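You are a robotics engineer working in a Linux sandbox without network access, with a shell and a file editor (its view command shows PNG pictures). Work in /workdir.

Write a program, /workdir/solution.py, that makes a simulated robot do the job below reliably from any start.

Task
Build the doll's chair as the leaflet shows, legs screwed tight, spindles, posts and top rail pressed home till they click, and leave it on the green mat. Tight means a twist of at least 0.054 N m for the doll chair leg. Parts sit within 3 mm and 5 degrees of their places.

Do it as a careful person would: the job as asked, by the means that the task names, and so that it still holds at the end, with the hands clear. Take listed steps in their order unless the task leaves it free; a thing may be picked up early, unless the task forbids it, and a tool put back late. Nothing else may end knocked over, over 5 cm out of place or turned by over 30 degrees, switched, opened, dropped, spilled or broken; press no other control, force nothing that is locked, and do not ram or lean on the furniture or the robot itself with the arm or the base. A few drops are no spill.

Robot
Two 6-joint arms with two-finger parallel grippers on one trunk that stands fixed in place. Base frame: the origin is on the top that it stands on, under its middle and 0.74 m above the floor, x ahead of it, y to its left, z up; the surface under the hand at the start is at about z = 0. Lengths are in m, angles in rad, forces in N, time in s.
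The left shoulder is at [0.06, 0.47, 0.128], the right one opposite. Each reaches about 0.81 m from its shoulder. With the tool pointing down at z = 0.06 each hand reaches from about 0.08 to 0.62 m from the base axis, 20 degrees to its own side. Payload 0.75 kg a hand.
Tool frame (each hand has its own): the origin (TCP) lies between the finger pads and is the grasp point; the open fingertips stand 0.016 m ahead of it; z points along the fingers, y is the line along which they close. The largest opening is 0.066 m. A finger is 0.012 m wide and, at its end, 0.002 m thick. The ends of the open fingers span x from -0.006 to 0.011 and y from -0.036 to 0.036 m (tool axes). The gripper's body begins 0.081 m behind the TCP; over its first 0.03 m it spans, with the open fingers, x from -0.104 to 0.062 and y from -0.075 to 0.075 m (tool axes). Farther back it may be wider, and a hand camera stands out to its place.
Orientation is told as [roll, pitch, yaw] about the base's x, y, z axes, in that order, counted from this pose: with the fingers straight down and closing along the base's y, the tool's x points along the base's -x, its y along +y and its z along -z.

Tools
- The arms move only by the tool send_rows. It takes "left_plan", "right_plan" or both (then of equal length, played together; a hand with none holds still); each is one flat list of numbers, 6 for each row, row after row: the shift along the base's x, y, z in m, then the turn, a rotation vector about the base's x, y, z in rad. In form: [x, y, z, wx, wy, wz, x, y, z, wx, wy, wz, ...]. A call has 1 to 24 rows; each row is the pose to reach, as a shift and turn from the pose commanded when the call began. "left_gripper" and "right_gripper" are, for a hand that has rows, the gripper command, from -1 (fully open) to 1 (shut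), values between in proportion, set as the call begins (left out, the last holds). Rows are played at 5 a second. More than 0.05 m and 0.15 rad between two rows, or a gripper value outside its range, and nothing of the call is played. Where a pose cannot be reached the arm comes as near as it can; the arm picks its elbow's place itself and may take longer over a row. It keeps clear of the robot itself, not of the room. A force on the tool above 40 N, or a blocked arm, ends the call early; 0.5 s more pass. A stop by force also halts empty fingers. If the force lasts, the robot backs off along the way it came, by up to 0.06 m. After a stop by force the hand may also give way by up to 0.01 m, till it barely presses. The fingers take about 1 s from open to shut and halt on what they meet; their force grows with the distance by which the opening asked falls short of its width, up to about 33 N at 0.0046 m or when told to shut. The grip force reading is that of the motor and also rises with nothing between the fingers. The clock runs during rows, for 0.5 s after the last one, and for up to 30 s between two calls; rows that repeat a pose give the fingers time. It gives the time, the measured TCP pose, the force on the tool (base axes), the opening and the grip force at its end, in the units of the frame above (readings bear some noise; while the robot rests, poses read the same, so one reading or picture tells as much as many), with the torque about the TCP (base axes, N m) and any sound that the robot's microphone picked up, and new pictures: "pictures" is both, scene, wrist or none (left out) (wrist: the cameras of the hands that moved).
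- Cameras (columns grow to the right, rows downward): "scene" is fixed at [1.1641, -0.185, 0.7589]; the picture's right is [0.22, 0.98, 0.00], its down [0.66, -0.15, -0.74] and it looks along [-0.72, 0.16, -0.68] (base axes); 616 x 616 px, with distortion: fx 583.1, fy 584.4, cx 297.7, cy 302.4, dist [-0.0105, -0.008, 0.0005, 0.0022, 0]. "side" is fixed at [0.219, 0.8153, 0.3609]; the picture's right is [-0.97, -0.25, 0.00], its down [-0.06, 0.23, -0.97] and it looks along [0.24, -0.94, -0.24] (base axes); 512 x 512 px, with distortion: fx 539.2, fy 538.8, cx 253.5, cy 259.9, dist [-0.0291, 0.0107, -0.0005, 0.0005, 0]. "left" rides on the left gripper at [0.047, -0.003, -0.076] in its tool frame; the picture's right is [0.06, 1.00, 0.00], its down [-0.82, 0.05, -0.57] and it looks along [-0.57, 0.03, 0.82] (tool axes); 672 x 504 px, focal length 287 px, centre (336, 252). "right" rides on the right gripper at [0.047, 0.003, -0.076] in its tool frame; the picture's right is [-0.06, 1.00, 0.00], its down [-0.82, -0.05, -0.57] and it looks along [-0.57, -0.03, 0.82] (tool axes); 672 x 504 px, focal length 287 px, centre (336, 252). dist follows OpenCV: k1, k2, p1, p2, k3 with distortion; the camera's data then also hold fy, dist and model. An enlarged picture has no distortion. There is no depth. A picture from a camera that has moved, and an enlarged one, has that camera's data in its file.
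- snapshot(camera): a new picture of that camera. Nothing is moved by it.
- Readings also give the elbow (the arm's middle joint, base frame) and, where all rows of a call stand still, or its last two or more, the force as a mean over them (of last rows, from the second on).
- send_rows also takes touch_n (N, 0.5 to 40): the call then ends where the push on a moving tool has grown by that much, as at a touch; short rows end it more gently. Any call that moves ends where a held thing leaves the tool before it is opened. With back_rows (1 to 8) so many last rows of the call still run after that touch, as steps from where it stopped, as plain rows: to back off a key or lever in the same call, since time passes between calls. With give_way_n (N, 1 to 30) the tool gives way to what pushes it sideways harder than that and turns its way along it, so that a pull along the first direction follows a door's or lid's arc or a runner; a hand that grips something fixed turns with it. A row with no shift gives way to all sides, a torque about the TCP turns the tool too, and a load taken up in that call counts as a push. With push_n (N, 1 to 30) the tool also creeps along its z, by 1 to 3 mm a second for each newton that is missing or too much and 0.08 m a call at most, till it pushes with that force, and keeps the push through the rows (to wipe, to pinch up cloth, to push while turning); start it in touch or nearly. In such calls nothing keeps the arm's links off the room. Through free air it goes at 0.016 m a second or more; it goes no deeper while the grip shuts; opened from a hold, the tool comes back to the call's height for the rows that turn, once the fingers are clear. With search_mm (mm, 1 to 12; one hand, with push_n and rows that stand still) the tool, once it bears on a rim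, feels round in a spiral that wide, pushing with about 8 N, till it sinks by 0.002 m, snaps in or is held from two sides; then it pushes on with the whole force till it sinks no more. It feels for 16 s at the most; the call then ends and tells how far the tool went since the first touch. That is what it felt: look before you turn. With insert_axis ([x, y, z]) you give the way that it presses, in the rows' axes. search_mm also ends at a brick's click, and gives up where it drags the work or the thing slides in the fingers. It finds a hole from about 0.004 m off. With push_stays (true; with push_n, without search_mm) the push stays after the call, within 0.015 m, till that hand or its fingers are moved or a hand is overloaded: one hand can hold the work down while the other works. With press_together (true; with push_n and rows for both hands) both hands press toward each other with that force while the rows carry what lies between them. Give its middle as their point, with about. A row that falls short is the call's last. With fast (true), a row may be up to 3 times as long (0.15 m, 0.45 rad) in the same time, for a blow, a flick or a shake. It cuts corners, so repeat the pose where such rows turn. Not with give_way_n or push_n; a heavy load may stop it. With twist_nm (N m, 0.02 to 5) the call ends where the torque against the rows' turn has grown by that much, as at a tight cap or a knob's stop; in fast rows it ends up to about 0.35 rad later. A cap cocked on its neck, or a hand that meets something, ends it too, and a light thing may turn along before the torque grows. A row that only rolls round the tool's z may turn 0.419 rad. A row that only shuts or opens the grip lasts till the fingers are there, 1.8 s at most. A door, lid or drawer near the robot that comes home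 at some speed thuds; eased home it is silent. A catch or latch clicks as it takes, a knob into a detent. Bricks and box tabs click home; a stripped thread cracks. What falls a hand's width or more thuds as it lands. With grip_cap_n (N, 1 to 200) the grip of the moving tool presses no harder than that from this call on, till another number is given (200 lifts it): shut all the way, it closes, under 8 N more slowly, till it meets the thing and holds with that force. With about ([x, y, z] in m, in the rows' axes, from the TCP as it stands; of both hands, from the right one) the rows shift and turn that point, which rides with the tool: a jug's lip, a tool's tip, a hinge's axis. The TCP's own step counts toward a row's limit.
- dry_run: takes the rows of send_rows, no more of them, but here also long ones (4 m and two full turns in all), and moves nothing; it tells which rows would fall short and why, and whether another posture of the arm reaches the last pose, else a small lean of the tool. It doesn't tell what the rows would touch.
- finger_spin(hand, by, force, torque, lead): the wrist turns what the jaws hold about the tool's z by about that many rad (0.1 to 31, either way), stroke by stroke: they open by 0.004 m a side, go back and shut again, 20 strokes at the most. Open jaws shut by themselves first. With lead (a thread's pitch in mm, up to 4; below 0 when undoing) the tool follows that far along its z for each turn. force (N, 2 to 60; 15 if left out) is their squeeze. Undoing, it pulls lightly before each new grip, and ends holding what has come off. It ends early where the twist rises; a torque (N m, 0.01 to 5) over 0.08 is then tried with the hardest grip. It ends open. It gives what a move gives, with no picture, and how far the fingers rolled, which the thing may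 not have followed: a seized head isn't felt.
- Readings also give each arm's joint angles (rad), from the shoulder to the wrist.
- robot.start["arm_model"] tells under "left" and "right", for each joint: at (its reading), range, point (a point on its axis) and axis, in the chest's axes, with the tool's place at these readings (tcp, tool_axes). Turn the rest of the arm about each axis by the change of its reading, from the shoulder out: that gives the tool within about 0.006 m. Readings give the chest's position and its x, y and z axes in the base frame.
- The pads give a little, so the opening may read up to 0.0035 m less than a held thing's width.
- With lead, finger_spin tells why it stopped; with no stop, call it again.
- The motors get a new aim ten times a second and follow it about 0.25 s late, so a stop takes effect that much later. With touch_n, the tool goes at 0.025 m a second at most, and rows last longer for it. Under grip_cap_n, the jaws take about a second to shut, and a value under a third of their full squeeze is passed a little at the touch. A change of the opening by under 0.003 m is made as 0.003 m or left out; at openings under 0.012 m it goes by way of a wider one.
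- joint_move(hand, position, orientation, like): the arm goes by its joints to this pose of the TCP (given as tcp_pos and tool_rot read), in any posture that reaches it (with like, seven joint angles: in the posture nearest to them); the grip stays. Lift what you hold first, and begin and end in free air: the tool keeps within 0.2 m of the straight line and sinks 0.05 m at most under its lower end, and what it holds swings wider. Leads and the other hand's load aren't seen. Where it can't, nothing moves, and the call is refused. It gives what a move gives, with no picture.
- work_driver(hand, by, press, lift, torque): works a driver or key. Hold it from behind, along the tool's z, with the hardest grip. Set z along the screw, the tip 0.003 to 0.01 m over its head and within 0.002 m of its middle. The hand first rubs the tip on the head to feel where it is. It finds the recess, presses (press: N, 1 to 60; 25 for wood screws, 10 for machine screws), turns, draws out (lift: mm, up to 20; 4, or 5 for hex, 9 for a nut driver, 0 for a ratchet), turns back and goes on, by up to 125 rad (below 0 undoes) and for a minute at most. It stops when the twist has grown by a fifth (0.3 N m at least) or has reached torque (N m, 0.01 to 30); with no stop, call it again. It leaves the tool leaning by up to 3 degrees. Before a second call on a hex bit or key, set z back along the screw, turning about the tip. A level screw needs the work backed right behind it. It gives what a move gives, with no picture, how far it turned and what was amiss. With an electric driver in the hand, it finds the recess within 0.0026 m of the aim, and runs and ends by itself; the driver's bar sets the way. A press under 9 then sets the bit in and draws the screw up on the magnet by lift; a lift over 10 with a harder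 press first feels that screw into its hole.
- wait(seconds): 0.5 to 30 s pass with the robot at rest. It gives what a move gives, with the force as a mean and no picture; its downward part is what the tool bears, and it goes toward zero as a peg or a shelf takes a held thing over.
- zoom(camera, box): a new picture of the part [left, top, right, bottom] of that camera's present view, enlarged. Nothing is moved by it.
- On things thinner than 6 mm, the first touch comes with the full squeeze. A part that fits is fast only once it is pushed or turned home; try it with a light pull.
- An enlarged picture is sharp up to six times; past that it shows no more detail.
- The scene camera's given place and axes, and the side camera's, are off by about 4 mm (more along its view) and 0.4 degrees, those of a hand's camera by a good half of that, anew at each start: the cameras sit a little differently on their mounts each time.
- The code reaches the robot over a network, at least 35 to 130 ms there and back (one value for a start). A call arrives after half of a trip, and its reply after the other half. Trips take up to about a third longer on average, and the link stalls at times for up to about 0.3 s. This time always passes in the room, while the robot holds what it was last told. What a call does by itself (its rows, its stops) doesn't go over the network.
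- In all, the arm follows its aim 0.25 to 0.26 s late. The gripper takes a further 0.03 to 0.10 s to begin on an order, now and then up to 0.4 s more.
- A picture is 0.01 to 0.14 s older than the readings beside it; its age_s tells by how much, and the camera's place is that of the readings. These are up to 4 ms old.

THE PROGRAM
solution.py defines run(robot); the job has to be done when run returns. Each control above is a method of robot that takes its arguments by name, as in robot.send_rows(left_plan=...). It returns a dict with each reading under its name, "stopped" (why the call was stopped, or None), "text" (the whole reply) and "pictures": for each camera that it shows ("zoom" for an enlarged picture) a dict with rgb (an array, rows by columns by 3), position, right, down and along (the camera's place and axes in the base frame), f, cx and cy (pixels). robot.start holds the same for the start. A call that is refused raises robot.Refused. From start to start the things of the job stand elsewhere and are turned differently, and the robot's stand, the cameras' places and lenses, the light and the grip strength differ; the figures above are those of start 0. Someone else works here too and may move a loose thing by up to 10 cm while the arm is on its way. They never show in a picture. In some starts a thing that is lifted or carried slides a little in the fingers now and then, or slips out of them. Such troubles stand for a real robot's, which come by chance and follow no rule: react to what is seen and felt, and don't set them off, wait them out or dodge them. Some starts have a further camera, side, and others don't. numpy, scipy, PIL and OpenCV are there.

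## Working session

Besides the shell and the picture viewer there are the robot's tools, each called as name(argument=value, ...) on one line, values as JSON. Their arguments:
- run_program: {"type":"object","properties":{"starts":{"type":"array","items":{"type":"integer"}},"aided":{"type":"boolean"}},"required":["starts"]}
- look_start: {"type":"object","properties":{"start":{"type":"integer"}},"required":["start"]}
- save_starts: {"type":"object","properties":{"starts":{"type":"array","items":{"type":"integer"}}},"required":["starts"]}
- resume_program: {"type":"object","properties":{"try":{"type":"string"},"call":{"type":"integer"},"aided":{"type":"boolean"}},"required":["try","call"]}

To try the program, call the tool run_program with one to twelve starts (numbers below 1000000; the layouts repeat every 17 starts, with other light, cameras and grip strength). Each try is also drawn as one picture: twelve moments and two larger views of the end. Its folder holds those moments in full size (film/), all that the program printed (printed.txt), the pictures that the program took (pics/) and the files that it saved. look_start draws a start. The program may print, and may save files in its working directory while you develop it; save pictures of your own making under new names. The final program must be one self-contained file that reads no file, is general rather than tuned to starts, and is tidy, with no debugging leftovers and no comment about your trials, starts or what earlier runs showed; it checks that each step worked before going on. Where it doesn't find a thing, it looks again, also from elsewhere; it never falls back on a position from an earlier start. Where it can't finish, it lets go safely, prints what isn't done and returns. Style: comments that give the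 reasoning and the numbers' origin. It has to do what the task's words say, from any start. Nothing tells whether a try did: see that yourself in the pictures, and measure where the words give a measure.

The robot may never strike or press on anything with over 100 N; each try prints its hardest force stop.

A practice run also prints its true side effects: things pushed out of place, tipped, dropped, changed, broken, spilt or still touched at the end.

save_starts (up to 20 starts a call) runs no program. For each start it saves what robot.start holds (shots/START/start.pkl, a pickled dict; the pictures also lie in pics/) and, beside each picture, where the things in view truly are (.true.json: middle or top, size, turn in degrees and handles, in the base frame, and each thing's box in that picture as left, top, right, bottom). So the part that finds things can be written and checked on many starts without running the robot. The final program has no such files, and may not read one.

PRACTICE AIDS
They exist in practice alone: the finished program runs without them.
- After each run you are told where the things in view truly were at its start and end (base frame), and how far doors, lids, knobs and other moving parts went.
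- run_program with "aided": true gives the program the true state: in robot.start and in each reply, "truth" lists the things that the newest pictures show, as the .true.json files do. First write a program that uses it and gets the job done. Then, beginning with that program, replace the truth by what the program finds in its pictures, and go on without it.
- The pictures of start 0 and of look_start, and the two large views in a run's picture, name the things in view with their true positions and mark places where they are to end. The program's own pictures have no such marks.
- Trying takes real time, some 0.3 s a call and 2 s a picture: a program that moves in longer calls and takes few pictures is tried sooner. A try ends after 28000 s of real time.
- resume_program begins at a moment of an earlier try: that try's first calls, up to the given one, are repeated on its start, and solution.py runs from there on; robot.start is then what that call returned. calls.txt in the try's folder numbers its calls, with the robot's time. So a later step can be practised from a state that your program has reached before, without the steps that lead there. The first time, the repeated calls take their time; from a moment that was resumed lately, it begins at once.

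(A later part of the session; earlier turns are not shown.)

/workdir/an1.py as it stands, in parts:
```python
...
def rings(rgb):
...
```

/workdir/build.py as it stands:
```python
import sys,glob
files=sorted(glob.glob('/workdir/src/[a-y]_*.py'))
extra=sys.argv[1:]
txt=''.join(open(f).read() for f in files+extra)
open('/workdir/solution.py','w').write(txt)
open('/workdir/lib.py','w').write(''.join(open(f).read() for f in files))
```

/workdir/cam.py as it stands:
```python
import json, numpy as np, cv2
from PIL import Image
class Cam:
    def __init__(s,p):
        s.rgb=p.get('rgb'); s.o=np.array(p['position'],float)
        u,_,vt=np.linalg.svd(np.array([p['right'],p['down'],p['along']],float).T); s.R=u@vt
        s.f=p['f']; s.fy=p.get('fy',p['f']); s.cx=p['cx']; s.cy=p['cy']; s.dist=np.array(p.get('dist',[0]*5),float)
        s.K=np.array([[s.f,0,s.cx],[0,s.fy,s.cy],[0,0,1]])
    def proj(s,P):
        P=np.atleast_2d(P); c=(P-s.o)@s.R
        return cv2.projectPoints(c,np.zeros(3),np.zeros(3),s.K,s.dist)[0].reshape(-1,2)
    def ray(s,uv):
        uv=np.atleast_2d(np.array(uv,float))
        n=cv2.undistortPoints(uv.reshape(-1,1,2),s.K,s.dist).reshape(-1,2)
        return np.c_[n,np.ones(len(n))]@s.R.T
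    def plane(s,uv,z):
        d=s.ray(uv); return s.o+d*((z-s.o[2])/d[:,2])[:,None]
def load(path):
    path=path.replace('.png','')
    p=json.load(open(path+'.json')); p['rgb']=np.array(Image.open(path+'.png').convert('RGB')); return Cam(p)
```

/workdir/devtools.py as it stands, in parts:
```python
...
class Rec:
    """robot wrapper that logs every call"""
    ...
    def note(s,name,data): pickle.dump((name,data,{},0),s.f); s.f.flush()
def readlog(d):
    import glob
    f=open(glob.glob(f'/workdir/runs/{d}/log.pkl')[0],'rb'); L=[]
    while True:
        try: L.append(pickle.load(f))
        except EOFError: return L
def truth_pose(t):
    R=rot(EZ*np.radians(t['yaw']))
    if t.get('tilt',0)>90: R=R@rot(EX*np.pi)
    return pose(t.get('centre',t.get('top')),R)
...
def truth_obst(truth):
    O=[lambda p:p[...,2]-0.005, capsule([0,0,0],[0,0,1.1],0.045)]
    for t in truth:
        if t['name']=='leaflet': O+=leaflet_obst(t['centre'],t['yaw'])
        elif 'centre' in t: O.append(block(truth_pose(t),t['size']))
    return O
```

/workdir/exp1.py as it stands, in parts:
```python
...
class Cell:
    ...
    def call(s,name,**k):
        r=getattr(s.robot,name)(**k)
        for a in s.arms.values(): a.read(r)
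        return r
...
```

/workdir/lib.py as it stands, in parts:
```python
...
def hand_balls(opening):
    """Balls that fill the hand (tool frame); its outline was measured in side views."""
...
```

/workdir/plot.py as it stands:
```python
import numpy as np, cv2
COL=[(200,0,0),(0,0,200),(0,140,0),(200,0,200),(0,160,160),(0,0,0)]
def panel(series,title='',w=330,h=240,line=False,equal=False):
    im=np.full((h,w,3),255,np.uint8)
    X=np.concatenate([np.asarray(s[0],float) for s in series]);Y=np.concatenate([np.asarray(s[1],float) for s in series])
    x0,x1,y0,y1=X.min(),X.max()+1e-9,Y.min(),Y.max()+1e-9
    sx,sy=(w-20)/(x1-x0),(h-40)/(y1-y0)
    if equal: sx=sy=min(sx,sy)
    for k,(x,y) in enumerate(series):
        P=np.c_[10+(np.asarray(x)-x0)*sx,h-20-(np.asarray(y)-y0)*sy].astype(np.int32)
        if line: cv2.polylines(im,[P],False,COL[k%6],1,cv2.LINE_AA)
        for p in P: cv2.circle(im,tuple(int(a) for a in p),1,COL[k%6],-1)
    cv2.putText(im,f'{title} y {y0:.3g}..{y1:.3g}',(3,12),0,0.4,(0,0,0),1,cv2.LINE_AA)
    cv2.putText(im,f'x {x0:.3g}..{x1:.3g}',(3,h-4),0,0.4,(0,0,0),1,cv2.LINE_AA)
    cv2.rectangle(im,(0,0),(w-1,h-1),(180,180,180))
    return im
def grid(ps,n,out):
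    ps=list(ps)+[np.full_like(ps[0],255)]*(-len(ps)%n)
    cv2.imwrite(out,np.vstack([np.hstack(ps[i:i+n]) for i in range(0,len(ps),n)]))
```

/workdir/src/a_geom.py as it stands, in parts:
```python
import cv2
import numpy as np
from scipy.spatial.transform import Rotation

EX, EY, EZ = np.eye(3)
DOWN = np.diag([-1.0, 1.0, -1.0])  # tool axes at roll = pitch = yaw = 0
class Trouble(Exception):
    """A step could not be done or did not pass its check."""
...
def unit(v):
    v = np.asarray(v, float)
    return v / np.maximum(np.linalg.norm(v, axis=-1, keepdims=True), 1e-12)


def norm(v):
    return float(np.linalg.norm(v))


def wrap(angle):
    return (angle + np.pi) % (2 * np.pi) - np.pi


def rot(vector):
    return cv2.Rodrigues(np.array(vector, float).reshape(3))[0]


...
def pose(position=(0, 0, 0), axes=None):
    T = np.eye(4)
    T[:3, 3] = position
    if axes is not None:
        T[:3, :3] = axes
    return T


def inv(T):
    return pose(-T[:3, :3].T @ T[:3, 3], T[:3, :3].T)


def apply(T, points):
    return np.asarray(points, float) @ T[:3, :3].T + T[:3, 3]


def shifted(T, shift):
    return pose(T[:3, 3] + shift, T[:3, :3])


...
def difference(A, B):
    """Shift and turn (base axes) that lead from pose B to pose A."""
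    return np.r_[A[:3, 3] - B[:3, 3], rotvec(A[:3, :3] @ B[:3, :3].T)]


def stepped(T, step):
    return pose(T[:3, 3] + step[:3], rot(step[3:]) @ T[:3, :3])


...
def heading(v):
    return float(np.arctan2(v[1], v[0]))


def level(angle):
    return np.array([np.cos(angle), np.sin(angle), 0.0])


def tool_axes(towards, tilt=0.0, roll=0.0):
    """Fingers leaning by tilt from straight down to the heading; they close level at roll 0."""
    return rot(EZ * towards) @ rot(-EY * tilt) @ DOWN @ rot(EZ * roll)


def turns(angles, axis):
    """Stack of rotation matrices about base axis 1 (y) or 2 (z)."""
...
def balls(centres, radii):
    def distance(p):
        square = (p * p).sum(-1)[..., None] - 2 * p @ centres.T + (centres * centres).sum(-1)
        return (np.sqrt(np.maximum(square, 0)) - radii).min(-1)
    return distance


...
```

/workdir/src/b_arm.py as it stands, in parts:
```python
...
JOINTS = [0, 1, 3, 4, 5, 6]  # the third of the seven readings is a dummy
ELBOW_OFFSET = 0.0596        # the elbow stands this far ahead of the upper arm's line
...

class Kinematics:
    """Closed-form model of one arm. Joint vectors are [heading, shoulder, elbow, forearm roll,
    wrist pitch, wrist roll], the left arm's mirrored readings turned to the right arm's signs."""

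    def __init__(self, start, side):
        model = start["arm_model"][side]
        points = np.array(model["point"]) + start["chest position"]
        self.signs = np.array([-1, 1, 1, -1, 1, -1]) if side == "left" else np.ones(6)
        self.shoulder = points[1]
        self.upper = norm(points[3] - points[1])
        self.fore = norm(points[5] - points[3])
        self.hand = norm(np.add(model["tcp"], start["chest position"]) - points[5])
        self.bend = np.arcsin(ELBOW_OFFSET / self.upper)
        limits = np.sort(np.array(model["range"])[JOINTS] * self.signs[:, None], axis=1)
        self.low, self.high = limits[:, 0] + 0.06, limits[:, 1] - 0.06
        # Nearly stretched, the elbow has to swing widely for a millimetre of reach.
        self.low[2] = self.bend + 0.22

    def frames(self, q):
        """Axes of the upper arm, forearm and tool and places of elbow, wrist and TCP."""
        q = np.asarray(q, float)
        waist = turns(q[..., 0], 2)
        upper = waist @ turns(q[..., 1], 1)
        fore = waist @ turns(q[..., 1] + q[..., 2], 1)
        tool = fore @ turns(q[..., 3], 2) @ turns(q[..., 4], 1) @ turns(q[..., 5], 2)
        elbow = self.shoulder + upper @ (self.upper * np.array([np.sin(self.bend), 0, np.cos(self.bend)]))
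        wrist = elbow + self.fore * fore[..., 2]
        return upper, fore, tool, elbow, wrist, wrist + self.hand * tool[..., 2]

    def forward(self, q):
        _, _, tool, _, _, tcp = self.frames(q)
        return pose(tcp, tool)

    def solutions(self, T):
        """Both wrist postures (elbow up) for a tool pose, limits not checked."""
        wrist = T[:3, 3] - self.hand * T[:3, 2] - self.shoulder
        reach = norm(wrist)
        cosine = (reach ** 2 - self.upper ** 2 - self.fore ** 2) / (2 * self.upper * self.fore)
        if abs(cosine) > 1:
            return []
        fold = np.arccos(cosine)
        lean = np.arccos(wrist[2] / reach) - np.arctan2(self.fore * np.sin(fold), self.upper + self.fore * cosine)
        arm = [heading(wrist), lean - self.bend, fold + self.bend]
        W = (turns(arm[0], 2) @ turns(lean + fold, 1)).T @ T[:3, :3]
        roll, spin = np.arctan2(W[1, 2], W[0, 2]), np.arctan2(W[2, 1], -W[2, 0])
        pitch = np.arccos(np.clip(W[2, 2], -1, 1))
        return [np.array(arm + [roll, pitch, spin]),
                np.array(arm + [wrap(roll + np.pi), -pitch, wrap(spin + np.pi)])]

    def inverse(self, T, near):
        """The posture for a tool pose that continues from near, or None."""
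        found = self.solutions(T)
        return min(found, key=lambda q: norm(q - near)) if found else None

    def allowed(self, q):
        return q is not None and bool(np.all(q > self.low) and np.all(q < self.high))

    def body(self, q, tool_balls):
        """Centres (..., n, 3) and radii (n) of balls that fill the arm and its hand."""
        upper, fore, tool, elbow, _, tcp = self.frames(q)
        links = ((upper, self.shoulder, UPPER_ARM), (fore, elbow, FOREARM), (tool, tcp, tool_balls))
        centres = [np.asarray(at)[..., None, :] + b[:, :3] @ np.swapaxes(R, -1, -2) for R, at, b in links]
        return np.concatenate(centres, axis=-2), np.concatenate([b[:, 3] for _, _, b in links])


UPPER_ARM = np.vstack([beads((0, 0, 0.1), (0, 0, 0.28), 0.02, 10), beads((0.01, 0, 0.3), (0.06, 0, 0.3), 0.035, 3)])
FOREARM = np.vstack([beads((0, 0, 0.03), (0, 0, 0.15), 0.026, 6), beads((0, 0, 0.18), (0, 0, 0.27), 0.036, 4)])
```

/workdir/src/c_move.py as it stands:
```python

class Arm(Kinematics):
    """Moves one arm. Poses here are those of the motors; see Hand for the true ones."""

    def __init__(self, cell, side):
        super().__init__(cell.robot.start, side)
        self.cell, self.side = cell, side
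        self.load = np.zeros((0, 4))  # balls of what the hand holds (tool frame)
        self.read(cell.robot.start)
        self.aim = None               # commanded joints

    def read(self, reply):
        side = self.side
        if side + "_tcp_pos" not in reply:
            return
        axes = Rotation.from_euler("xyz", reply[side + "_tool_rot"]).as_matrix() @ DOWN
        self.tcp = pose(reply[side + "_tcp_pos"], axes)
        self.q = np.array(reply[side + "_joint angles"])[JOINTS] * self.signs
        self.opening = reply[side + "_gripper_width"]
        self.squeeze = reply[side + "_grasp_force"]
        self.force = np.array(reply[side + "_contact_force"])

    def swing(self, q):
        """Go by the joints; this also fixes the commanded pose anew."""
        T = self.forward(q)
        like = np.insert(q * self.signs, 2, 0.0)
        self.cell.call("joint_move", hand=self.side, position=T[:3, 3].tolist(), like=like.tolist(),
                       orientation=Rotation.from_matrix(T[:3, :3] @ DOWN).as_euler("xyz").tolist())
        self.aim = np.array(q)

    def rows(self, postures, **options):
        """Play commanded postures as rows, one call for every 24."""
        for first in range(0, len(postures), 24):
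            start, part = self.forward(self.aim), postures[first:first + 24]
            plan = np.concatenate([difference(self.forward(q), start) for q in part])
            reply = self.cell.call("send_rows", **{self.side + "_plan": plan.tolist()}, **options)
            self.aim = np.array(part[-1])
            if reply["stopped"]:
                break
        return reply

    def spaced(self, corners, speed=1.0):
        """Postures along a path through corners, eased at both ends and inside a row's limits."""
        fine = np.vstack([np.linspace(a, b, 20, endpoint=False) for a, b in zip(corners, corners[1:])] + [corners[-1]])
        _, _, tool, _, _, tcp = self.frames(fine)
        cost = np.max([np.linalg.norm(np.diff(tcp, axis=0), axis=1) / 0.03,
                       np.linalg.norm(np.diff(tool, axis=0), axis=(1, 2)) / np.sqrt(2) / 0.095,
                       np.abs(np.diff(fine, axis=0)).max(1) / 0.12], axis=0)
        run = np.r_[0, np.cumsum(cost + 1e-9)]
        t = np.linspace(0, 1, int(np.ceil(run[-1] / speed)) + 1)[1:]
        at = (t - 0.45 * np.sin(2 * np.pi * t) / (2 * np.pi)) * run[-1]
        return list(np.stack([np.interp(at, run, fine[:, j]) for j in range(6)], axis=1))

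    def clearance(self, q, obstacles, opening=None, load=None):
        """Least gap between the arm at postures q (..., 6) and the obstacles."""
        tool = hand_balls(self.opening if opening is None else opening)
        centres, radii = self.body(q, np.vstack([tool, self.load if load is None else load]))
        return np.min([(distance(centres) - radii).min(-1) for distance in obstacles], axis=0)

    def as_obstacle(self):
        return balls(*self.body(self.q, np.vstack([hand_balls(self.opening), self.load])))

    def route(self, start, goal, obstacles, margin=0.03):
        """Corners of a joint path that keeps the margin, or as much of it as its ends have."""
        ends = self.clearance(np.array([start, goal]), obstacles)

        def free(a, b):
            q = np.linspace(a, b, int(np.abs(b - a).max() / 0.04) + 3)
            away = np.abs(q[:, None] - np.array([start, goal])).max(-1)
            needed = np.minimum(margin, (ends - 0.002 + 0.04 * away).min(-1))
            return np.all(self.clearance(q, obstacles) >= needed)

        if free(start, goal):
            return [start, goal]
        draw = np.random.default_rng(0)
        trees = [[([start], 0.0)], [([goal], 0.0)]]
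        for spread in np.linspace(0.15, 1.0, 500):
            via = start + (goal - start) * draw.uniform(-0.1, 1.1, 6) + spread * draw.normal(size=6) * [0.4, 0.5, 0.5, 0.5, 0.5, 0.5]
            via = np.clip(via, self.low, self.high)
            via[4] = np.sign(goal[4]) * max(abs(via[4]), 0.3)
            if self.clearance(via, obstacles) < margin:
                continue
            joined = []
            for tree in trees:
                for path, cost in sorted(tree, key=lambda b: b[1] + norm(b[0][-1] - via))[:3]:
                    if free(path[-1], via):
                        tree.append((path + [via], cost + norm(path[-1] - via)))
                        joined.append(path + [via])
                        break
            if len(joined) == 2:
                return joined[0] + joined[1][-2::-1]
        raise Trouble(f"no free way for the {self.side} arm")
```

```bash
cd /workdir; cp /tmp/an3b.py an3b.py; python3 an3b.py | sed 's/np.float64//g'
```

```text
1 [((0.25), (0.22)), ((0.14), (0.13)), ((0.18), (0.14)), ((0.38), (0.21)), ((0.18), (0.16)), ((0.15), (0.13))]
0 [((0.33), (0.28)), ((0.29), (0.28)), ((0.26), (0.3)), ((0.43), (0.31)), ((0.29), (0.25)), ((0.29), (0.29))]
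0 {'green mat': 2, 'doll chair seat': 1, 'doll chair leg': 4, 'corner post': 2, 'thin spindle': 5, 'top rail': 1, 'spindle tray': 1, 'leaflet': 1, 'leg tray': 1}
2 {'green mat': 2, 'doll chair seat': 1, 'doll chair leg': 4, 'corner post': 2, 'thin spindle': 5, 'top rail': 1, 'leaflet': 1, 'leg tray': 1, 'spindle tray': 1}
3 {'green mat': 2, 'doll chair seat': 1, 'doll chair leg': 4, 'corner post': 2, 'thin spindle': 5, 'top rail': 1, 'leaflet': 1, 'leg tray': 1, 'spindle tray': 1}
[{'name': 'green mat', 'top': [0.435, -0.071, 0.005], 'size': [0.22, 0.2], 'yaw': -62.0}, {'name': 'doll chair seat', 'centre': [0.435, -0.071, 0.016], 'size': [0.164, 0.14, 0.022], 'yaw': -62.0, 'tilt': 180, 'foot_top_z': [0.005, 0.027]}, {'name': 'doll chair leg', 'centre': [0.753, -0.268, 0.074], 'size': [0.022, 0.022, 0.132], 'yaw': 136.0, 'tilt': 180, 'foot_top_z': [0.008, 0.14]}]Traceback (most recent call last):
  File "/workdir/an3b.py", line 46, in <module>
    print(L[0][2]['truth'][:3]); print(L[8][2]['text'])
                                       ~~~~~~~^^^^^^^^
KeyError: 'text'
```

```bash
cd /workdir; cat > an5.py <<'E'
from an1 import *
ims=[]
for s in (0,2,3):
    L=readlog(f'008_start{s}'); c=0
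    for i,(n,k,r,_) in enumerate(L):
        if n!='sample' or k['k']: continue
        rgb=L[i+1][2]['pictures']['zoom']['rgb']; D=rings(rgb)
        if len(D)>=4: continue
        c+=1
        if c%3: continue
        im=rgb[...,::-1].copy()
        for d in D: cv2.circle(im,(int(d[0]),int(d[1])),25,(255,0,255),2)
        ims.append(cv2.resize(im,None,fx=0.45,fy=0.45,interpolation=cv2.INTER_AREA))
from plot import grid
grid(ims[:12],4,'view/a.png'); print(len(ims))
E
rm -f view/a.png; python3 an5.py
```

```text
15
```

View /workdir/view/a.png

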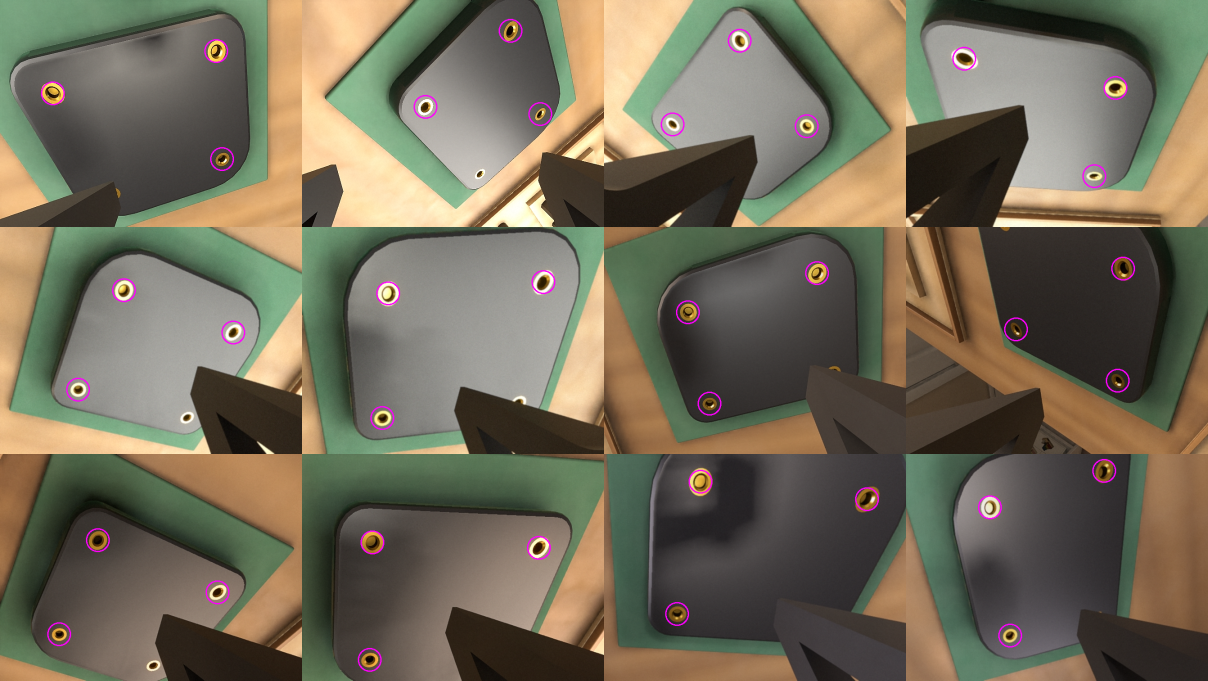

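```bash
cd /workdir; python3 - <<'E'
from devtools import *
L=readlog('008_start0')
z=[r for n,k,r,_ in L if n=='zoom'][0]
print({k:v for k,v in z['pictures']['zoom'].items() if k!='rgb'}); print(z['text'])
r=[r for n,k,r,_ in L if n=='send_rows'][5]
print(r['text']); print([k for k in r])
print({k:v for k,v in L[0][2]['pictures']['scene'].items() if k!='rgb'})
print({k:v for k,v in L[0][2]['pictures']['right'].items() if k!='rgb'})
print(L[0][2]['arm_model']['right']['range'])
E
```

```text
{'position': array([ 0.2513, -0.0889,  0.2936]), 'right': array([ 0.553 , -0.7747,  0.3068]), 'down': array([-0.7826, -0.6093, -0.1278]), 'along': array([ 0.2859, -0.1695, -0.9431]), 'f': 826.8, 'cx': 294.2, 'cy': 527.0, 'age_s': 0.027}
2.88 times; it has an f, cx and cy of its own
t: 23.0
left_tcp_pos: [0.4286, 0.47, 0.3038]
left_tool_rot: [-0.002, -0.517, 0.0]
left_contact_force: [3.1, 0.1, 0.6]
left_wrist_torque: [0.03, 0.06, 0.01]
left_gripper_width: 0.066
left_grasp_force: 0.1
left_joint angles: [-0.002, -0.283, 0.0, 1.703, 0.002, 1.204, -0.003]
left_elbow: [0.033, 0.4701, 0.433]
right_tcp_pos: [0.4184, -0.1542, 0.2195]
right_tool_rot: [0.015, 0.002, 2.466]
right_contact_force: [-8.1, -6.8, -5.2]
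right_wrist_torque: [0.06, -0.17, -0.07]
right_gripper_width: 0.066
right_grasp_force: 0.1
right_joint angles: [0.724, 0.45, 0.0, 0.963, -0.005, 1.742, -1.744]
right_elbow: [0.198, -0.348, 0.372]
right joints allow a turn about the tool's z of: [4.712, -1.222]
chest position: [-0.0001, -0.0, 0.1278]
chest axes: [[1.0, 0.0, 0.0], [0.0, 1.0, 0.0], [0.0, 0.0, 1.0]]
['stopped', 'text', 't', 'left_tcp_pos', 'left_tool_rot', 'left_contact_force', 'left_wrist_torque', 'left_gripper_width', 'left_grasp_force', 'left_joint angles', 'left_elbow', 'right_tcp_pos', 'right_tool_rot', 'right_contact_force', 'right_wrist_torque', 'right_gripper_width', 'right_grasp_force', 'right_joint angles', 'right_elbow', "right joints allow a turn about the tool's z of", 'chest position', 'chest axes', 'truth', 'pictures']
{'position': array([ 1.1641, -0.185 ,  0.7589]), 'right': array([0.2177, 0.976 , 0.    ]), 'down': array([ 0.6613, -0.1475, -0.7355]), 'along': array([-0.7178,  0.1601, -0.6776]), 'f': 583.1, 'cx': 297.7, 'cy': 302.4, 'fy': 584.4, 'dist': array([-0.0105, -0.008 ,  0.0005,  0.0022,  0.    ]), 'model': 'radial', 'age_s': 0.024}
{'position': array([ 0.2826, -0.2546,  0.3842]), 'right': array([ 0.0644,  0.9979, -0.0127]), 'down': array([ 0.8214, -0.0458,  0.5685]), 'along': array([ 0.5667, -0.047 , -0.8226]), 'f': 287.1, 'cx': 336.0, 'cy': 252.0, 'age_s': 0.032}
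[[-3.05433, 3.05433], [-1.81514, 1.22173], [0.0, 0.0], [0.03491, 3.10669], [-3.05433, 3.05433], [-1.8326, 2.19911], [-3.05433, 3.05433]]
```

```bash
cd /workdir; python3 - <<'E'
s=open('src/b_arm.py').read()
i=s.index('class Kinematics'); j=s.index('UPPER_ARM = ')
new='''class Kinematics:
    """Closed-form model of one arm. Joint vectors are [heading, shoulder, elbow, forearm roll,
    wrist pitch, wrist roll], the left arm's mirrored readings turned to the right arm's signs."""

    def __init__(self, start, side):
        model = start["arm_model"][side]
        points = np.array(model["point"]) + start["chest position"]
        self.signs = np.array([-1, 1, 1, -1, 1, -1]) if side == "left" else np.ones(6)
        self.shoulder, self.stand, self.zeros = points[1], np.eye(3), np.zeros(6)
        self.upper = norm(points[3] - points[1])
        self.fore = norm(points[5] - points[3])
        self.hand = norm(np.add(model["tcp"], start["chest position"]) - points[5])
        self.bend = np.arcsin(ELBOW_OFFSET / self.upper)
        limits = np.sort(np.array(model["range"])[JOINTS] * self.signs[:, None], axis=1)
        self.low, self.high = limits[:, 0] + 0.06, limits[:, 1] - 0.06
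        # Nearly stretched, the elbow has to swing widely for a millimetre of reach.
        self.low[2] = self.bend + 0.22

    def frames(self, q):
        """Axes of the upper arm, forearm and tool and places of elbow, wrist and TCP."""
        q = np.asarray(q, float) + self.zeros
        waist = self.stand @ turns(q[..., 0], 2)
        upper = waist @ turns(q[..., 1], 1)
        fore = waist @ turns(q[..., 1] + q[..., 2], 1)
        tool = fore @ turns(q[..., 3], 2) @ turns(q[..., 4], 1) @ turns(q[..., 5], 2)
        elbow = self.shoulder + upper @ (self.upper * np.array([np.sin(self.bend), 0, np.cos(self.bend)]))
        wrist = elbow + self.fore * fore[..., 2]
        return upper, fore, tool, elbow, wrist, wrist + self.hand * tool[..., 2]

    def forward(self, q):
        _, _, tool, _, _, tcp = self.frames(q)
        return pose(tcp, tool)

    def jacobian(self, q, point):
        """Shift of a point that rides with the tool, and the tool's turn, for each joint (6 x 6)."""
        upper, fore, tool, elbow, wrist, _ = self.frames(q)
        pitch = fore @ turns(q[3] + self.zeros[3], 2)
        axes = np.array([self.stand[:, 2], upper[:, 1], fore[:, 1], fore[:, 2], pitch[:, 1], tool[:, 2]])
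        levers = point - np.array([self.shoulder, self.shoulder, elbow, wrist, wrist, wrist])
        return np.c_[np.cross(axes, levers), axes].T

    def solutions(self, T):
        """Both wrist postures (elbow up) for a tool pose, limits not checked."""
        wrist = (T[:3, 3] - self.hand * T[:3, 2] - self.shoulder) @ self.stand
        reach = norm(wrist)
        cosine = (reach ** 2 - self.upper ** 2 - self.fore ** 2) / (2 * self.upper * self.fore)
        if abs(cosine) > 1:
            return []
        fold = np.arccos(cosine)
        lean = np.arccos(wrist[2] / reach) - np.arctan2(self.fore * np.sin(fold), self.upper + self.fore * cosine)
        arm = [heading(wrist), lean - self.bend, fold + self.bend]
        W = (self.stand @ turns(arm[0], 2) @ turns(lean + fold, 1)).T @ T[:3, :3]
        roll, spin = np.arctan2(W[1, 2], W[0, 2]), np.arctan2(W[2, 1], -W[2, 0])
        pitch = np.arccos(np.clip(W[2, 2], -1, 1))
        return [wrap(np.array(arm + hand) - self.zeros)
                for hand in ([roll, pitch, spin], [roll + np.pi, -pitch, spin + np.pi])]

    def inverse(self, T, near):
        """The posture for a tool pose that continues from near, or None."""
        found = self.solutions(T)
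        return min(found, key=lambda q: norm(q - near)) if found else None

    def allowed(self, q):
        return q is not None and bool(np.all(q > self.low) and np.all(q < self.high))

    def body(self, q, tool_balls):
        """Centres (..., n, 3) and radii (n) of balls that fill the arm and its hand."""
        upper, fore, tool, elbow, _, tcp = self.frames(q)
        links = ((upper, self.shoulder, UPPER_ARM), (fore, elbow, FOREARM), (tool, tcp, tool_balls))
        centres = [np.asarray(at)[..., None, :] + b[:, :3] @ np.swapaxes(R, -1, -2) for R, at, b in links]
        return np.concatenate(centres, axis=-2), np.concatenate([b[:, 3] for _, _, b in links])


'''
open('src/b_arm.py','w').write(s[:i]+new+s[j:])
s=open('src/c_move.py').read()
route=s[s.index('    def clearance'):]
open('src/c_move.py','w').write('''

class Arm(Kinematics):
    """One arm with its camera. Its poses are the true ones, as far as they are calibrated;
    self.motors is the model by which the robot reads and commands."""

    # Spread of the errors: joint zeros, the foot's place and lean, the camera's place and axes.
    SPREAD = np.r_[0.015, 0.01, 0.01, [0.05] * 3, [0.005] * 3, [0.008] * 2, [0.002] * 3, [0.003] * 3]

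    def __init__(self, cell, side):
        start = cell.robot.start
        super().__init__(start, side)
        self.cell, self.side, self.motors = cell, side, Kinematics(start, side)
        self.load = np.zeros((0, 4))  # balls of what the hand holds (tool frame)
        self.read(start)
        self.given_mount = inv(self.motors.forward(self.q)) @ camera_pose(start["pictures"][side])
        self.correct(np.zeros(len(self.SPREAD)))
        self.aim = None               # commanded joints
        self.way = np.ones(6)         # the way each joint last moved
        self.bias = np.zeros((2, 6))  # lag beyond the model's, moving down and up

    def correct(self, errors):
        self.errors = errors
        self.zeros, self.shoulder = errors[:6], self.motors.shoulder + errors[6:9]
        self.stand = rot([errors[9], errors[10], 0])
        self.mount = self.given_mount @ stepped(np.eye(4), errors[11:])

    def true_camera(self, given):
        return self.forward(self.motors.inverse(given @ inv(self.given_mount), self.q)) @ self.mount

    def read(self, reply):
        side = self.side
        if side + "_tcp_pos" not in reply:
            return
        axes = Rotation.from_euler("xyz", reply[side + "_tool_rot"]).as_matrix() @ DOWN
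        coarse = np.array(reply[side + "_joint angles"])[JOINTS] * self.signs
        fine = self.motors.inverse(pose(reply[side + "_tcp_pos"], axes), coarse)
        # The joint readings come in steps of 1.5 mrad; the tool's pose is read more finely.
        self.q = fine if fine is not None and np.abs(fine - coarse).max() < 0.03 else coarse
        self.opening = reply[side + "_gripper_width"]
        self.squeeze = reply[side + "_grasp_force"]
        self.force = np.array(reply[side + "_contact_force"])

    @property
    def tool(self):
        return self.forward(self.q)

    def lag(self, q, way):
        """How far the joints rest from their aim: they sag under gravity, and friction holds them
        back by a band that grows with the load (figures from moving each joint to and fro)."""
        _, fore, tool, _, wrist, _ = self.frames(q)
        reach = norm((wrist - self.shoulder)[:2])
        hand = -self.jacobian(q, wrist + tool[:, 2])[2, 3:5]
        sag = np.r_[0, 0.038 * reach, 0.009 * norm(fore[:2, 2]), 0.01 * hand, 0]
        band = np.r_[0.003, 0.028 * reach, 0.008, 0.003, 0.003, 0.004]
        return sag - band * way + self.bias[(way > 0).astype(int), range(6)]

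    def swing(self, q):
        """Go by the joints; this also fixes the commanded pose anew."""
        T = self.motors.forward(q)
        like = np.insert(q * self.signs, 2, 0.0)
        self.cell.call("joint_move", hand=self.side, position=T[:3, 3].tolist(), like=like.tolist(),
                       orientation=Rotation.from_matrix(T[:3, :3] @ DOWN).as_euler("xyz").tolist())
        self.aim = np.array(q)

    def command(self, aims, **options):
        """Send commanded postures as rows, 24 to a call, with more between those too far apart."""
        rows = [self.aim]
        for aim in aims:
            step = difference(self.motors.forward(aim), self.motors.forward(rows[-1]))
            count = int(max(norm(step[:3]) / 0.045, norm(step[3:]) / 0.135)) + 1
            rows += list(np.linspace(rows[-1], aim, count + 1)[1:])
        for first in range(1, len(rows), 24):
            start, part = self.motors.forward(self.aim), rows[first:first + 24]
            plan = np.concatenate([difference(self.motors.forward(q), start) for q in part])
            reply = self.cell.call("send_rows", **{self.side + "_plan": plan.tolist()}, **options)
            self.aim = part[-1]
            if reply["stopped"]:
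                break
        return reply

    def follow(self, postures, learn=True, **options):
        """Pass through postures, commanding ahead of them by the lag that each joint will have."""
        aims, last = [], self.q
        for q in postures:
            moved = np.abs(q - last) > 0.0007
            self.way = np.where(moved, np.sign(q - last), self.way)
            last = np.where(moved, q, last)
            aims.append(q - self.lag(q, self.way))
        reply = self.command(aims, **options)
        if learn and not reply["stopped"]:
            self.bias[(self.way > 0).astype(int), range(6)] += self.q - self.aim - self.lag(self.q, self.way)
        return reply

    def settle(self, T, point=(0, 0, 0), tolerance=0.0004):
        """Correct until a point of the tool frame is where the pose T has it; gives what is left."""
        goal = self.inverse(T, self.q)
        for _ in range(8):
            miss = max(norm(apply(self.tool, point) - apply(T, point)), 0.08 * norm(difference(self.tool, T)[3:]))
            if miss < tolerance:
                break
            self.follow([goal, goal])
        return miss

    def spaced(self, corners, speed=1.0):
        """Postures along a path through corners, eased at both ends and inside a row's limits."""
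        fine = np.vstack([np.linspace(a, b, 20, endpoint=False) for a, b in zip(corners, corners[1:])] + [corners[-1]])
        _, _, tool, _, _, tcp = self.frames(fine)
        cost = np.max([np.linalg.norm(np.diff(tcp, axis=0), axis=1) / 0.03,
                       np.linalg.norm(np.diff(tool, axis=0), axis=(1, 2)) / np.sqrt(2) / 0.095,
                       np.abs(np.diff(fine, axis=0)).max(1) / 0.12], axis=0)
        run = np.r_[0, np.cumsum(cost + 1e-9)]
        t = np.linspace(0, 1, int(np.ceil(run[-1] / speed)) + 1)[1:]
        at = (t - 0.45 * np.sin(2 * np.pi * t) / (2 * np.pi)) * run[-1]
        return list(np.stack([np.interp(at, run, fine[:, j]) for j in range(6)], axis=1))

    def straight(self, A, B, near, step=0.005):
        """Postures on the straight way from pose A (left out) to pose B, or None if out of reach."""
        gap, postures = difference(B, A), []
        count = int(max(norm(gap[:3]), 0.2 * norm(gap[3:])) / step) + 1
        for share in np.linspace(0, 1, count + 1)[1:]:
            q = self.inverse(stepped(A, share * gap), near)
            if not self.allowed(q) or np.abs(q - near).max() > 0.5:
                return None
            postures.append(q)
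            near = q
        return postures

'''+route)
E
cat > src/d_view.py <<'E'


# ---------------------------------------------------------------- pictures

def camera_pose(data):
    u, _, vt = np.linalg.svd(np.array([data["right"], data["down"], data["along"]], float).T)
    return pose(data["position"], u @ vt)


class FixedCamera:
    SPREAD = np.r_[0.004, 0.004, 0.008, [0.007] * 3]  # of its place and axes, as given

    def __init__(self):
        self.correct(np.zeros(6))

    def correct(self, errors):
        self.errors = errors

    def true_camera(self, given):
        return given @ stepped(np.eye(4), self.errors)


class Picture:
    def __init__(self, data, owner):
        self.rgb = np.asarray(data["rgb"])[..., :3].astype(np.float32)
        self.owner, self.given = owner, camera_pose(data)
        self.T = owner.true_camera(self.given)
        self.focal = np.array([data["f"], data.get("fy", data["f"])])
        self.centre = np.array([data["cx"], data["cy"]]) - 0.5  # array indices count from a pixel's middle
        self.dist = np.array(data.get("dist", np.zeros(5)), float)
        self.size = np.array(self.rgb.shape[1::-1])
        self.eye = self.T[:3, 3]

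    def distort(self, flat):
        k1, k2, p1, p2, k3 = self.dist
        x, y = flat[..., 0], flat[..., 1]
        r = np.minimum(x * x + y * y, 1.5)
        gain = 1 + r * (k1 + r * (k2 + r * k3))
        return np.stack([x * gain + 2 * p1 * x * y + p2 * (r + 2 * x * x),
                         y * gain + 2 * p2 * x * y + p1 * (r + 2 * y * y)], axis=-1)

    def project(self, points):
        seen = apply(inv(self.T), points)
        flat = seen[..., :2] / np.maximum(seen[..., 2:], 1e-4)
        return (self.distort(flat) if self.dist.any() else flat) * self.focal + self.centre

    def rays(self, pixels):
        flat = wanted = (np.asarray(pixels, float) - self.centre) / self.focal
        for _ in range(4):
            flat = flat + wanted - self.distort(flat)
        return unit(np.concatenate([flat, np.ones_like(flat[..., :1])], axis=-1)) @ self.T[:3, :3].T

    def at_height(self, pixels, z):
        rays = self.rays(pixels)
        return self.eye + rays * ((z - self.eye[2]) / rays[..., 2:])

    def inside(self, pixels, margin=2):
        return np.all((pixels > margin) & (pixels < self.size - 1 - margin), axis=-1)

    def pixel(self, point):
        """Width of a pixel at that point."""
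        return apply(inv(self.T), point)[..., 2] / self.focal[0]


def sample(image, pixels):
    pixels = np.asarray(pixels, np.float32)
    flat = pixels.reshape(pixels.shape[0], -1, 2)
    found = cv2.remap(image, flat, None, cv2.INTER_LINEAR, borderMode=cv2.BORDER_REPLICATE)
    return found.reshape(pixels.shape[:-1] + image.shape[2:])


def peaks(score, least, apart):
    """Row and column of local maxima, the best first."""
    top = cv2.dilate(score, np.ones((2 * apart + 1,) * 2, np.uint8))
    found = np.argwhere((score >= top) & (score > least))
    return found[np.argsort(-score[tuple(found.T)])]


def find_discs(picture, plane, extent, radius):
    """Middles of round patches that are lighter and warmer than the dark paint around them, on the
    xy plane of a pose. The picture is first redrawn as seen square to that plane."""
    warm = picture.rgb @ np.float32([1, 1, -0.9])
    warm = np.log(cv2.GaussianBlur(np.maximum(warm, 0), (0, 0), 0.8) + 25)
    cell = radius / 10
    ticks = np.arange(-extent, extent, cell)
    grid = np.stack([*np.meshgrid(ticks, ticks), np.zeros((len(ticks),) * 2)], axis=-1)
    flat = cv2.GaussianBlur(sample(warm, picture.project(apply(plane, grid))), (0, 0), 0.8)
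    slope = np.stack(np.gradient(flat)[::-1], axis=-1)
    slope /= np.linalg.norm(slope, axis=-1, keepdims=True) + 0.02
    offsets = np.stack(np.meshgrid(*[np.arange(-14.0, 15)] * 2), axis=-1)
    rim = np.exp(-0.5 * (np.linalg.norm(offsets, axis=-1) - 10) ** 2)
    kernel = -unit(offsets) * (rim / rim.sum())[..., None]
    score = sum(cv2.filter2D(slope[..., i], -1, kernel[..., i]) for i in (0, 1))
    spokes = np.array([level(a) for a in np.linspace(0, 2 * np.pi, 48, endpoint=False)])
    along = radius * np.linspace(0.78, 1.3, 27)
    found = []
    for row, column in peaks(score, 0.3, 12)[:16]:
        middle = grid[row, column]
        for _ in range(2):
            pixels = picture.project(apply(plane, middle + spokes[:, None] * along[:, None]))
            fall = np.maximum(-np.diff(sample(np.exp(warm), pixels), axis=1), 0)
            fall = np.maximum(fall - 0.5 * fall.max(1, keepdims=True), 0) + 1e-9
            edge = fall @ (along[1:] + along[:-1]) / 2 / fall.sum(1)
            # Until the camera is calibrated the redrawn disc is an ellipse.
            terms = np.c_[spokes[:, :2], np.ones(48), spokes[:, 0] * spokes[:, 1], spokes[:, 0] ** 2 - 0.5]
            weight = np.ones(48)
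            for _ in range(6):
                fit = np.linalg.lstsq(terms * weight[:, None], edge * weight, rcond=None)[0]
                miss = np.abs(edge - terms @ fit) / max(0.02 * radius, 0.3 * picture.pixel(plane[:3, 3]))
                weight = 1 / (1 + miss ** 2)
            middle = middle + np.r_[fit[:2], 0]
        if np.mean(miss < 1.5) > 0.7 and picture.inside(pixels).all():
            found.append(apply(plane, middle))
    return np.reshape(found, (-1, 3))
E
python3 - <<'E'
s=open('/workdir/src/a_geom.py').read()
s=s.replace('''    T = np.eye(4)
    T[:3, 3] = position
    if axes is not None:
        T[:3, :3] = axes
    return T''','''    T = np.zeros(np.shape(position)[:-1] + (4, 4)) + np.eye(4)
    T[..., :3, 3] = position
    if axes is not None:
        T[..., :3, :3] = axes
    return T''').replace('import numpy as np\n','import numpy as np\nfrom scipy.optimize import least_squares\n')
open('/workdir/src/a_geom.py','w').write(s)
E
python3 build.py; cat > t1.py <<'E'
from devtools import *
import time
class C: pass
for s in (0,2,3):
    L=readlog(f'008_start{s}'); st=L[0][2]; c=C(); c.robot=C(); c.robot.start=st
    A={h:Arm(c,h) for h in('left','right')}
    seat=truth_pose([t for t in st['truth'] if 'seat' in t['name']][0])
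    cnt=[]; t=time.time()
    for i,(n,k,r,_) in enumerate(L):
        if n!='sample': continue
        a=A[k['side']]; a.q=k['q']
        p=Picture(L[i+1][2]['pictures']['zoom'],a)
        D=find_discs(p,pose([*seat[:2,3],0.027]),0.14,0.0072)
        cnt.append(len(D))
    print(s,''.join(map(str,cnt)),time.time()-t)
E
python3 t1.py
```

```text
0 44444343344444444444444434443444344244433344334334442333234444 2.5240111351013184
2 43443444334444334444444433334344342242444444433444444432333344 2.5760607719421387
3 33442444444434444434344433443444433343434434444444444433333344 2.230502128601074
```

```bash
cd /workdir; python3 - <<'E'
s=open('src/c_move.py').read()
s=s.replace('''    def true_camera(self, given):
        return self.forward(self.motors.inverse(given @ inv(self.given_mount), self.q)) @ self.mount
''','''    def stance(self, given):
        """The posture in which a picture with that given camera pose was taken."""
        q = self.motors.inverse(given @ inv(self.given_mount), self.q)
        return self.q if q is None or np.abs(q - self.q).max() > 0.03 else q

    def camera(self, q=None):
        return self.forward(self.q if q is None else q) @ self.mount
''')
s=s.replace('''        self.correct(np.zeros(len(self.SPREAD)))
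''','''        self.correct(np.zeros(len(self.SPREAD)))
        self.lens = Picture(start["pictures"][side], self)
''').replace("self.cell, self.side, self.motors = cell, side, Kinematics(start, side)","self.cell, self.name, self.motors = cell, side, Kinematics(start, side)").replace('self.side','self.name')
open('src/c_move.py','w').write(s)
s=open('src/d_view.py').read()
i=s.index('class FixedCamera'); j=s.index('    def distort')
s=s[:i]+'''class FixedCamera:
    SPREAD = np.r_[0.004, 0.004, 0.008, [0.007] * 3]  # of its place and axes, as given

    def __init__(self, start, name):
        self.name, self.given = name, camera_pose(start["pictures"][name])
        self.correct(np.zeros(6))
        self.lens = Picture(start["pictures"][name], self)

    def correct(self, errors):
        self.errors = errors

    def stance(self, given):
        return None

    def camera(self, q=None):
        return self.given @ stepped(np.eye(4), self.errors)


class Picture:
    def __init__(self, data, owner):
        self.rgb = np.asarray(data["rgb"])[..., :3].astype(np.float32)
        self.owner, self.stance = owner, owner.stance(camera_pose(data))
        self.T = owner.camera(self.stance)
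        self.focal = np.array([data["f"], data.get("fy", data["f"])])
        self.centre = np.array([data["cx"], data["cy"]]) - 0.5  # array indices count from a pixel's middle
        self.dist = np.array(data.get("dist", np.zeros(5)), float)
        self.size = np.array(self.rgb.shape[1::-1])

    @property
    def eye(self):
        return self.T[:3, 3]

    def placed(self, T):
        """The same picture with its camera at another pose."""
        other = copy.copy(self)
        other.T = T
        return other

'''+s[j:]
open('src/d_view.py','w').write(s)
s=open('src/a_geom.py').read()
open('src/a_geom.py','w').write('import copy\n\n'+s)
E
cat > src/e_survey.py <<'E'


# ---------------------------------------------------------------- calibration

MAT_TOP = 0.005
SEAT_SIZE = np.array([0.164, 0.14, 0.022])
# Seat frame: origin in its middle, y to the back, z up when the chair stands.
INSERTS = np.array([[0.058, -0.05, -0.011], [-0.058, -0.05, -0.011], [0.052, 0.038, -0.011], [-0.052, 0.038, -0.011]])
INSERT_RADIUS = 0.0072


def upturned_seat(x, y, yaw):
    return pose([x, y, MAT_TOP + SEAT_SIZE[2] / 2], rot(EZ * yaw) @ rot(EX * np.pi))


def flat_place(T):
    return np.array([T[0, 3], T[1, 3], heading(T[:3, 0])])


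def pair_up(expected, found, slip, tolerance):
    """Index pairs of expected and found points that agree after one common shift up to slip."""
    best = (0.0, np.zeros(0, int), np.zeros(0, int))
    for shift in (found[None] - expected[:, None]).reshape(-1, 3):
        gaps = np.linalg.norm((expected + shift)[:, None] - found, axis=2)
        near = np.flatnonzero(gaps.min(1) < tolerance)
        score = len(near) - gaps.min(1)[near].mean() / tolerance / 2 - norm(shift) / slip / 2
        if norm(shift) < slip and score > best[0]:
            best = (score, near, gaps.argmin(1)[near])
    return best[1:]


class Survey:
    """Fits the errors of both arms and all cameras to sightings of the seat's brass inserts."""

    def __init__(self, owners):
        self.owners, self.sightings, self.places = owners, [], []

    def add(self, picture, points, pixels):
        """Points of the seat frame were seen at these pixels, with the seat at its latest place."""
        where = apply(upturned_seat(*self.places[-1]), points)
        # A pose reading errs by 0.15 mm and 0.5 mrad, for all points of a picture alike.
        noise = 0.15 ** 2 * np.eye(pixels.size)
        if picture.stance is not None:
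            for step in np.diag([0.00015] * 3 + [0.0005] * 3):
                change = (picture.placed(stepped(picture.T, step)).project(where) - picture.project(where)).ravel()
                noise += np.outer(change, change)
        whiten = np.linalg.inv(np.linalg.cholesky(noise))
        self.sightings.append((picture, points, pixels, whiten, len(self.places) - 1))

    def misses(self):
        seats = [upturned_seat(*place) for place in self.places]
        return [whiten @ (p.placed(p.owner.camera(p.stance)).project(apply(seats[k], points)) - pixels).ravel()
                for p, points, pixels, whiten, k in self.sightings]

    def solve(self, rounds):
        cuts = np.cumsum([len(owner.SPREAD) for owner in self.owners])

        def residuals(x):
            *errors, places = np.split(x, cuts)
            for owner, part in zip(self.owners, errors):
                owner.correct(part * owner.SPREAD)
            self.places = list(places.reshape(-1, 3) * 0.01)
            miss = np.concatenate(self.misses())
            return np.r_[miss / (1 + (miss / 3) ** 2) ** 0.25, x[:cuts[-1]]]

        x = np.concatenate([owner.errors / owner.SPREAD for owner in self.owners] + [np.ravel(self.places) / 0.01])
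        residuals(least_squares(residuals, x, max_nfev=rounds, x_scale=100.0).x)
E
cat > src/f_cell.py <<'E'


# ---------------------------------------------------------------- the work cell

class Cell:
    def __init__(self, robot):
        self.robot = robot
        self.left, self.right = Arm(self, "left"), Arm(self, "right")
        self.scene = FixedCamera(robot.start, "scene")
        self.survey = Survey([self.left, self.right, self.scene])
        self.draw = np.random.default_rng(1)

    def call(self, name, **arguments):
        reply = getattr(self.robot, name)(**arguments)
        self.left.read(reply)
        self.right.read(reply)
        return reply

    def other(self, arm):
        return self.left if arm is self.right else self.right

    def look(self, owner, points=None, margin=0.01):
        """A new picture, enlarged on the points if there are any."""
        if points is None:
            return Picture(self.call("snapshot", camera=owner.name)["pictures"][owner.name], owner)
        view, points = owner.lens.placed(owner.camera()), np.reshape(points, (-1, 3))
        pixels = view.project(points)
        low, high = pixels.min(0), pixels.max(0)
        share = np.max((high - low + 2 * margin / view.pixel(points.mean(0))) / view.size)
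        span = view.size * np.clip(share, 1 / 6, 0.95)  # sharp up to six times
        corner = np.clip((low + high - span) / 2, 0, view.size - span)
        box = [int(round(v)) for v in (*corner, *(corner + span))]
        return Picture(self.call("zoom", camera=owner.name, box=box)["pictures"]["zoom"], owner)

    def travel(self, arm, q, margin=0.03, **options):
        obstacles = self.obstacles() + [self.other(arm).as_obstacle()]
        reply = arm.follow(arm.spaced(arm.route(arm.q, q, obstacles, margin)) + [q], **options)
        if reply["stopped"]:
            raise Trouble(f"the {arm.name} arm was stopped on its way: {reply['stopped']}")

    def park(self, arm):
        self.travel(arm, PARKED)

    def viewpoints(self, arm, points, ranges, steep, count, margin=0.04):
        """Random free postures whose camera sees all the points, from a range of distances and
        looking down at least that steeply."""
        middle, obstacles, found = points.mean(0), self.obstacles() + [self.other(arm).as_obstacle()], []
        fingers = balls(*np.split(hand_balls(arm.opening)[12:].T, [3])[0].T[None], hand_balls(arm.opening)[12:, 3] + 0.003)
        for _ in range(60 * count):
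            axes = tool_axes(heading(middle - arm.shoulder) + self.draw.uniform(-1.2, 1.2),
                             1.3 * self.draw.uniform() ** 1.5, self.draw.uniform(-3, 3))
            sight = axes @ unit([self.draw.uniform(-0.5, -0.15), self.draw.uniform(-0.2, 0.2), 1])
            T = pose(middle - sight * self.draw.uniform(*ranges) - axes @ arm.mount[:3, 3], axes)
            q = (arm.solutions(T) or [None])[0]
            if -sight[2] < steep or not arm.allowed(q) or q[4] < 0.35 or abs(q[3]) > 1.6:
                continue
            view = arm.lens.placed(T @ arm.mount)
            lines = arm.mount[:3, 3] + unit(apply(inv(T), points) - arm.mount[:3, 3]) * np.linspace(0.04, 0.12, 12)[:, None, None]
            if (view.inside(view.project(points), 20).all() and fingers(lines).min() > 0
                    and arm.clearance(q, obstacles) > margin):
                found.append(q)
                if len(found) == count:
                    break
        return found

    def calibrate(self, arm, count=10):
        """Look at the inserts from postures that differ as much as they can."""
        choice = self.viewpoints(arm, apply(self.seat, INSERTS), (0.2, 0.36), 0.5, 80, 0.045)
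        chosen = [min(choice, key=lambda q: abs(q[5]) + abs(q[3]))]
        while len(chosen) < count:
            chosen.append(max(choice, key=lambda q: min(norm((q - c) * [3, 3, 2, 1.5, 1.5, 0.5]) for c in chosen)))
        seen = 0
        for q in sorted(chosen, key=lambda q: q[5]):
            self.travel(arm, q, 0.04)
            inserts = apply(self.seat, INSERTS)
            picture = self.look(arm, inserts, 0.025 if seen else 0.05)
            found = find_discs(picture, pose(inserts.mean(0)), 0.14, INSERT_RADIUS)
            mine, theirs = pair_up(inserts, found, 0.045, 0.015)
            if len(mine) >= 3:
                seen += 1
                self.survey.add(picture, INSERTS[mine], picture.project(found[theirs]))
                if seen in (1, 3):
                    self.survey.solve(6)
                    self.seat = upturned_seat(*self.survey.places[-1])
        self.survey.solve(20)
        self.seat = upturned_seat(*self.survey.places[-1])
        return seen


PARKED = np.array([0, -0.3, 1.7, 0, 1.2, 0])
E
sed -i 's/        fingers = balls(\*np.split.*/        hand = hand_balls(arm.opening)[12:]\n        fingers = balls(hand[:, :3], hand[:, 3] + 0.003)/' src/f_cell.py
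cat >> devtools.py <<'E'
def save_state(cell,name):
    r=cell.robot; cell.robot=None
    pickle.dump(cell,open(name+'.pkl','wb')); cell.robot=r
    print('state',name,'after call',r.n)
def load_state(path,robot):
    cell=pickle.load(open('/workdir/runs/'+path+'.pkl','rb')); cell.robot=robot
    cell.left.read(robot.start); cell.right.read(robot.start); return cell
def mm(v): return np.round(np.asarray(v)*1e3,1).tolist()
def named(T,n): return [t for t in T if n in t['name']]
E
cat > exp2.py <<'E'
import sys; sys.path.insert(0,'/workdir')
from devtools import *
Cell.obstacles=lambda s: truth_obst(s.things)
def run(robot):
    robot=Rec(robot); cell=Cell(robot); T=robot.start['truth']; cell.things=T
    cell.seat=truth_pose(named(T,'seat')[0]); cell.survey.places.append(flat_place(cell.seat))
    L,R=cell.left,cell.right
    for a in (L,R): a.swing(a.inverse(shifted(a.tool,[0,0,0.02]),a.q))
    for a in (L,R): cell.park(a)
    ins=apply(cell.seat,INSERTS); p=cell.look(cell.scene,ins,0.03)
    f=find_discs(p,pose(ins.mean(0)),0.14,INSERT_RADIUS); i,j=pair_up(ins,f,0.03,0.01); print('scene',len(i))
    cell.survey.add(p,INSERTS[i],p.project(f[j]))
    for a in (L,R):
        n=cell.calibrate(a); 
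        if a is L: cell.park(a)
        print(a.name,n,(a.errors/a.SPREAD).round(1).tolist())
    print('rms',[round(float(np.sqrt(np.mean(m**2))),1) for m in cell.survey.misses()],'seat',mm(flat_place(cell.seat)-flat_place(truth_pose(named(T,'seat')[0]))))
    save_state(cell,'cal')
    rng=np.random.default_rng(0); out=[]
    for k,tilt in enumerate((0,0.6,1.0)):
        h=heading(cell.seat[:3,3]-R.shoulder)
        G=pose(R.shoulder*[1,1,0]+level(h)*(0.5+0.1*tilt)+[0,0,0.17],tool_axes(h,tilt))
        cell.travel(R,R.solutions(G)[0])
        for m in range(6):
            G=shifted(G,rng.normal(size=3)*(0.004 if m%2 else 0.001)); n=robot.n
            robot.note('goal',G); miss=R.settle(G,apply(inv(G),G[:3,3]-0.11*EZ))
            out.append((robot.n-n,round(miss*1e3,1)))
    print(out)
E
python3 build.py exp2.py; python3 -c "import solution"
```

```text
(no output)
```

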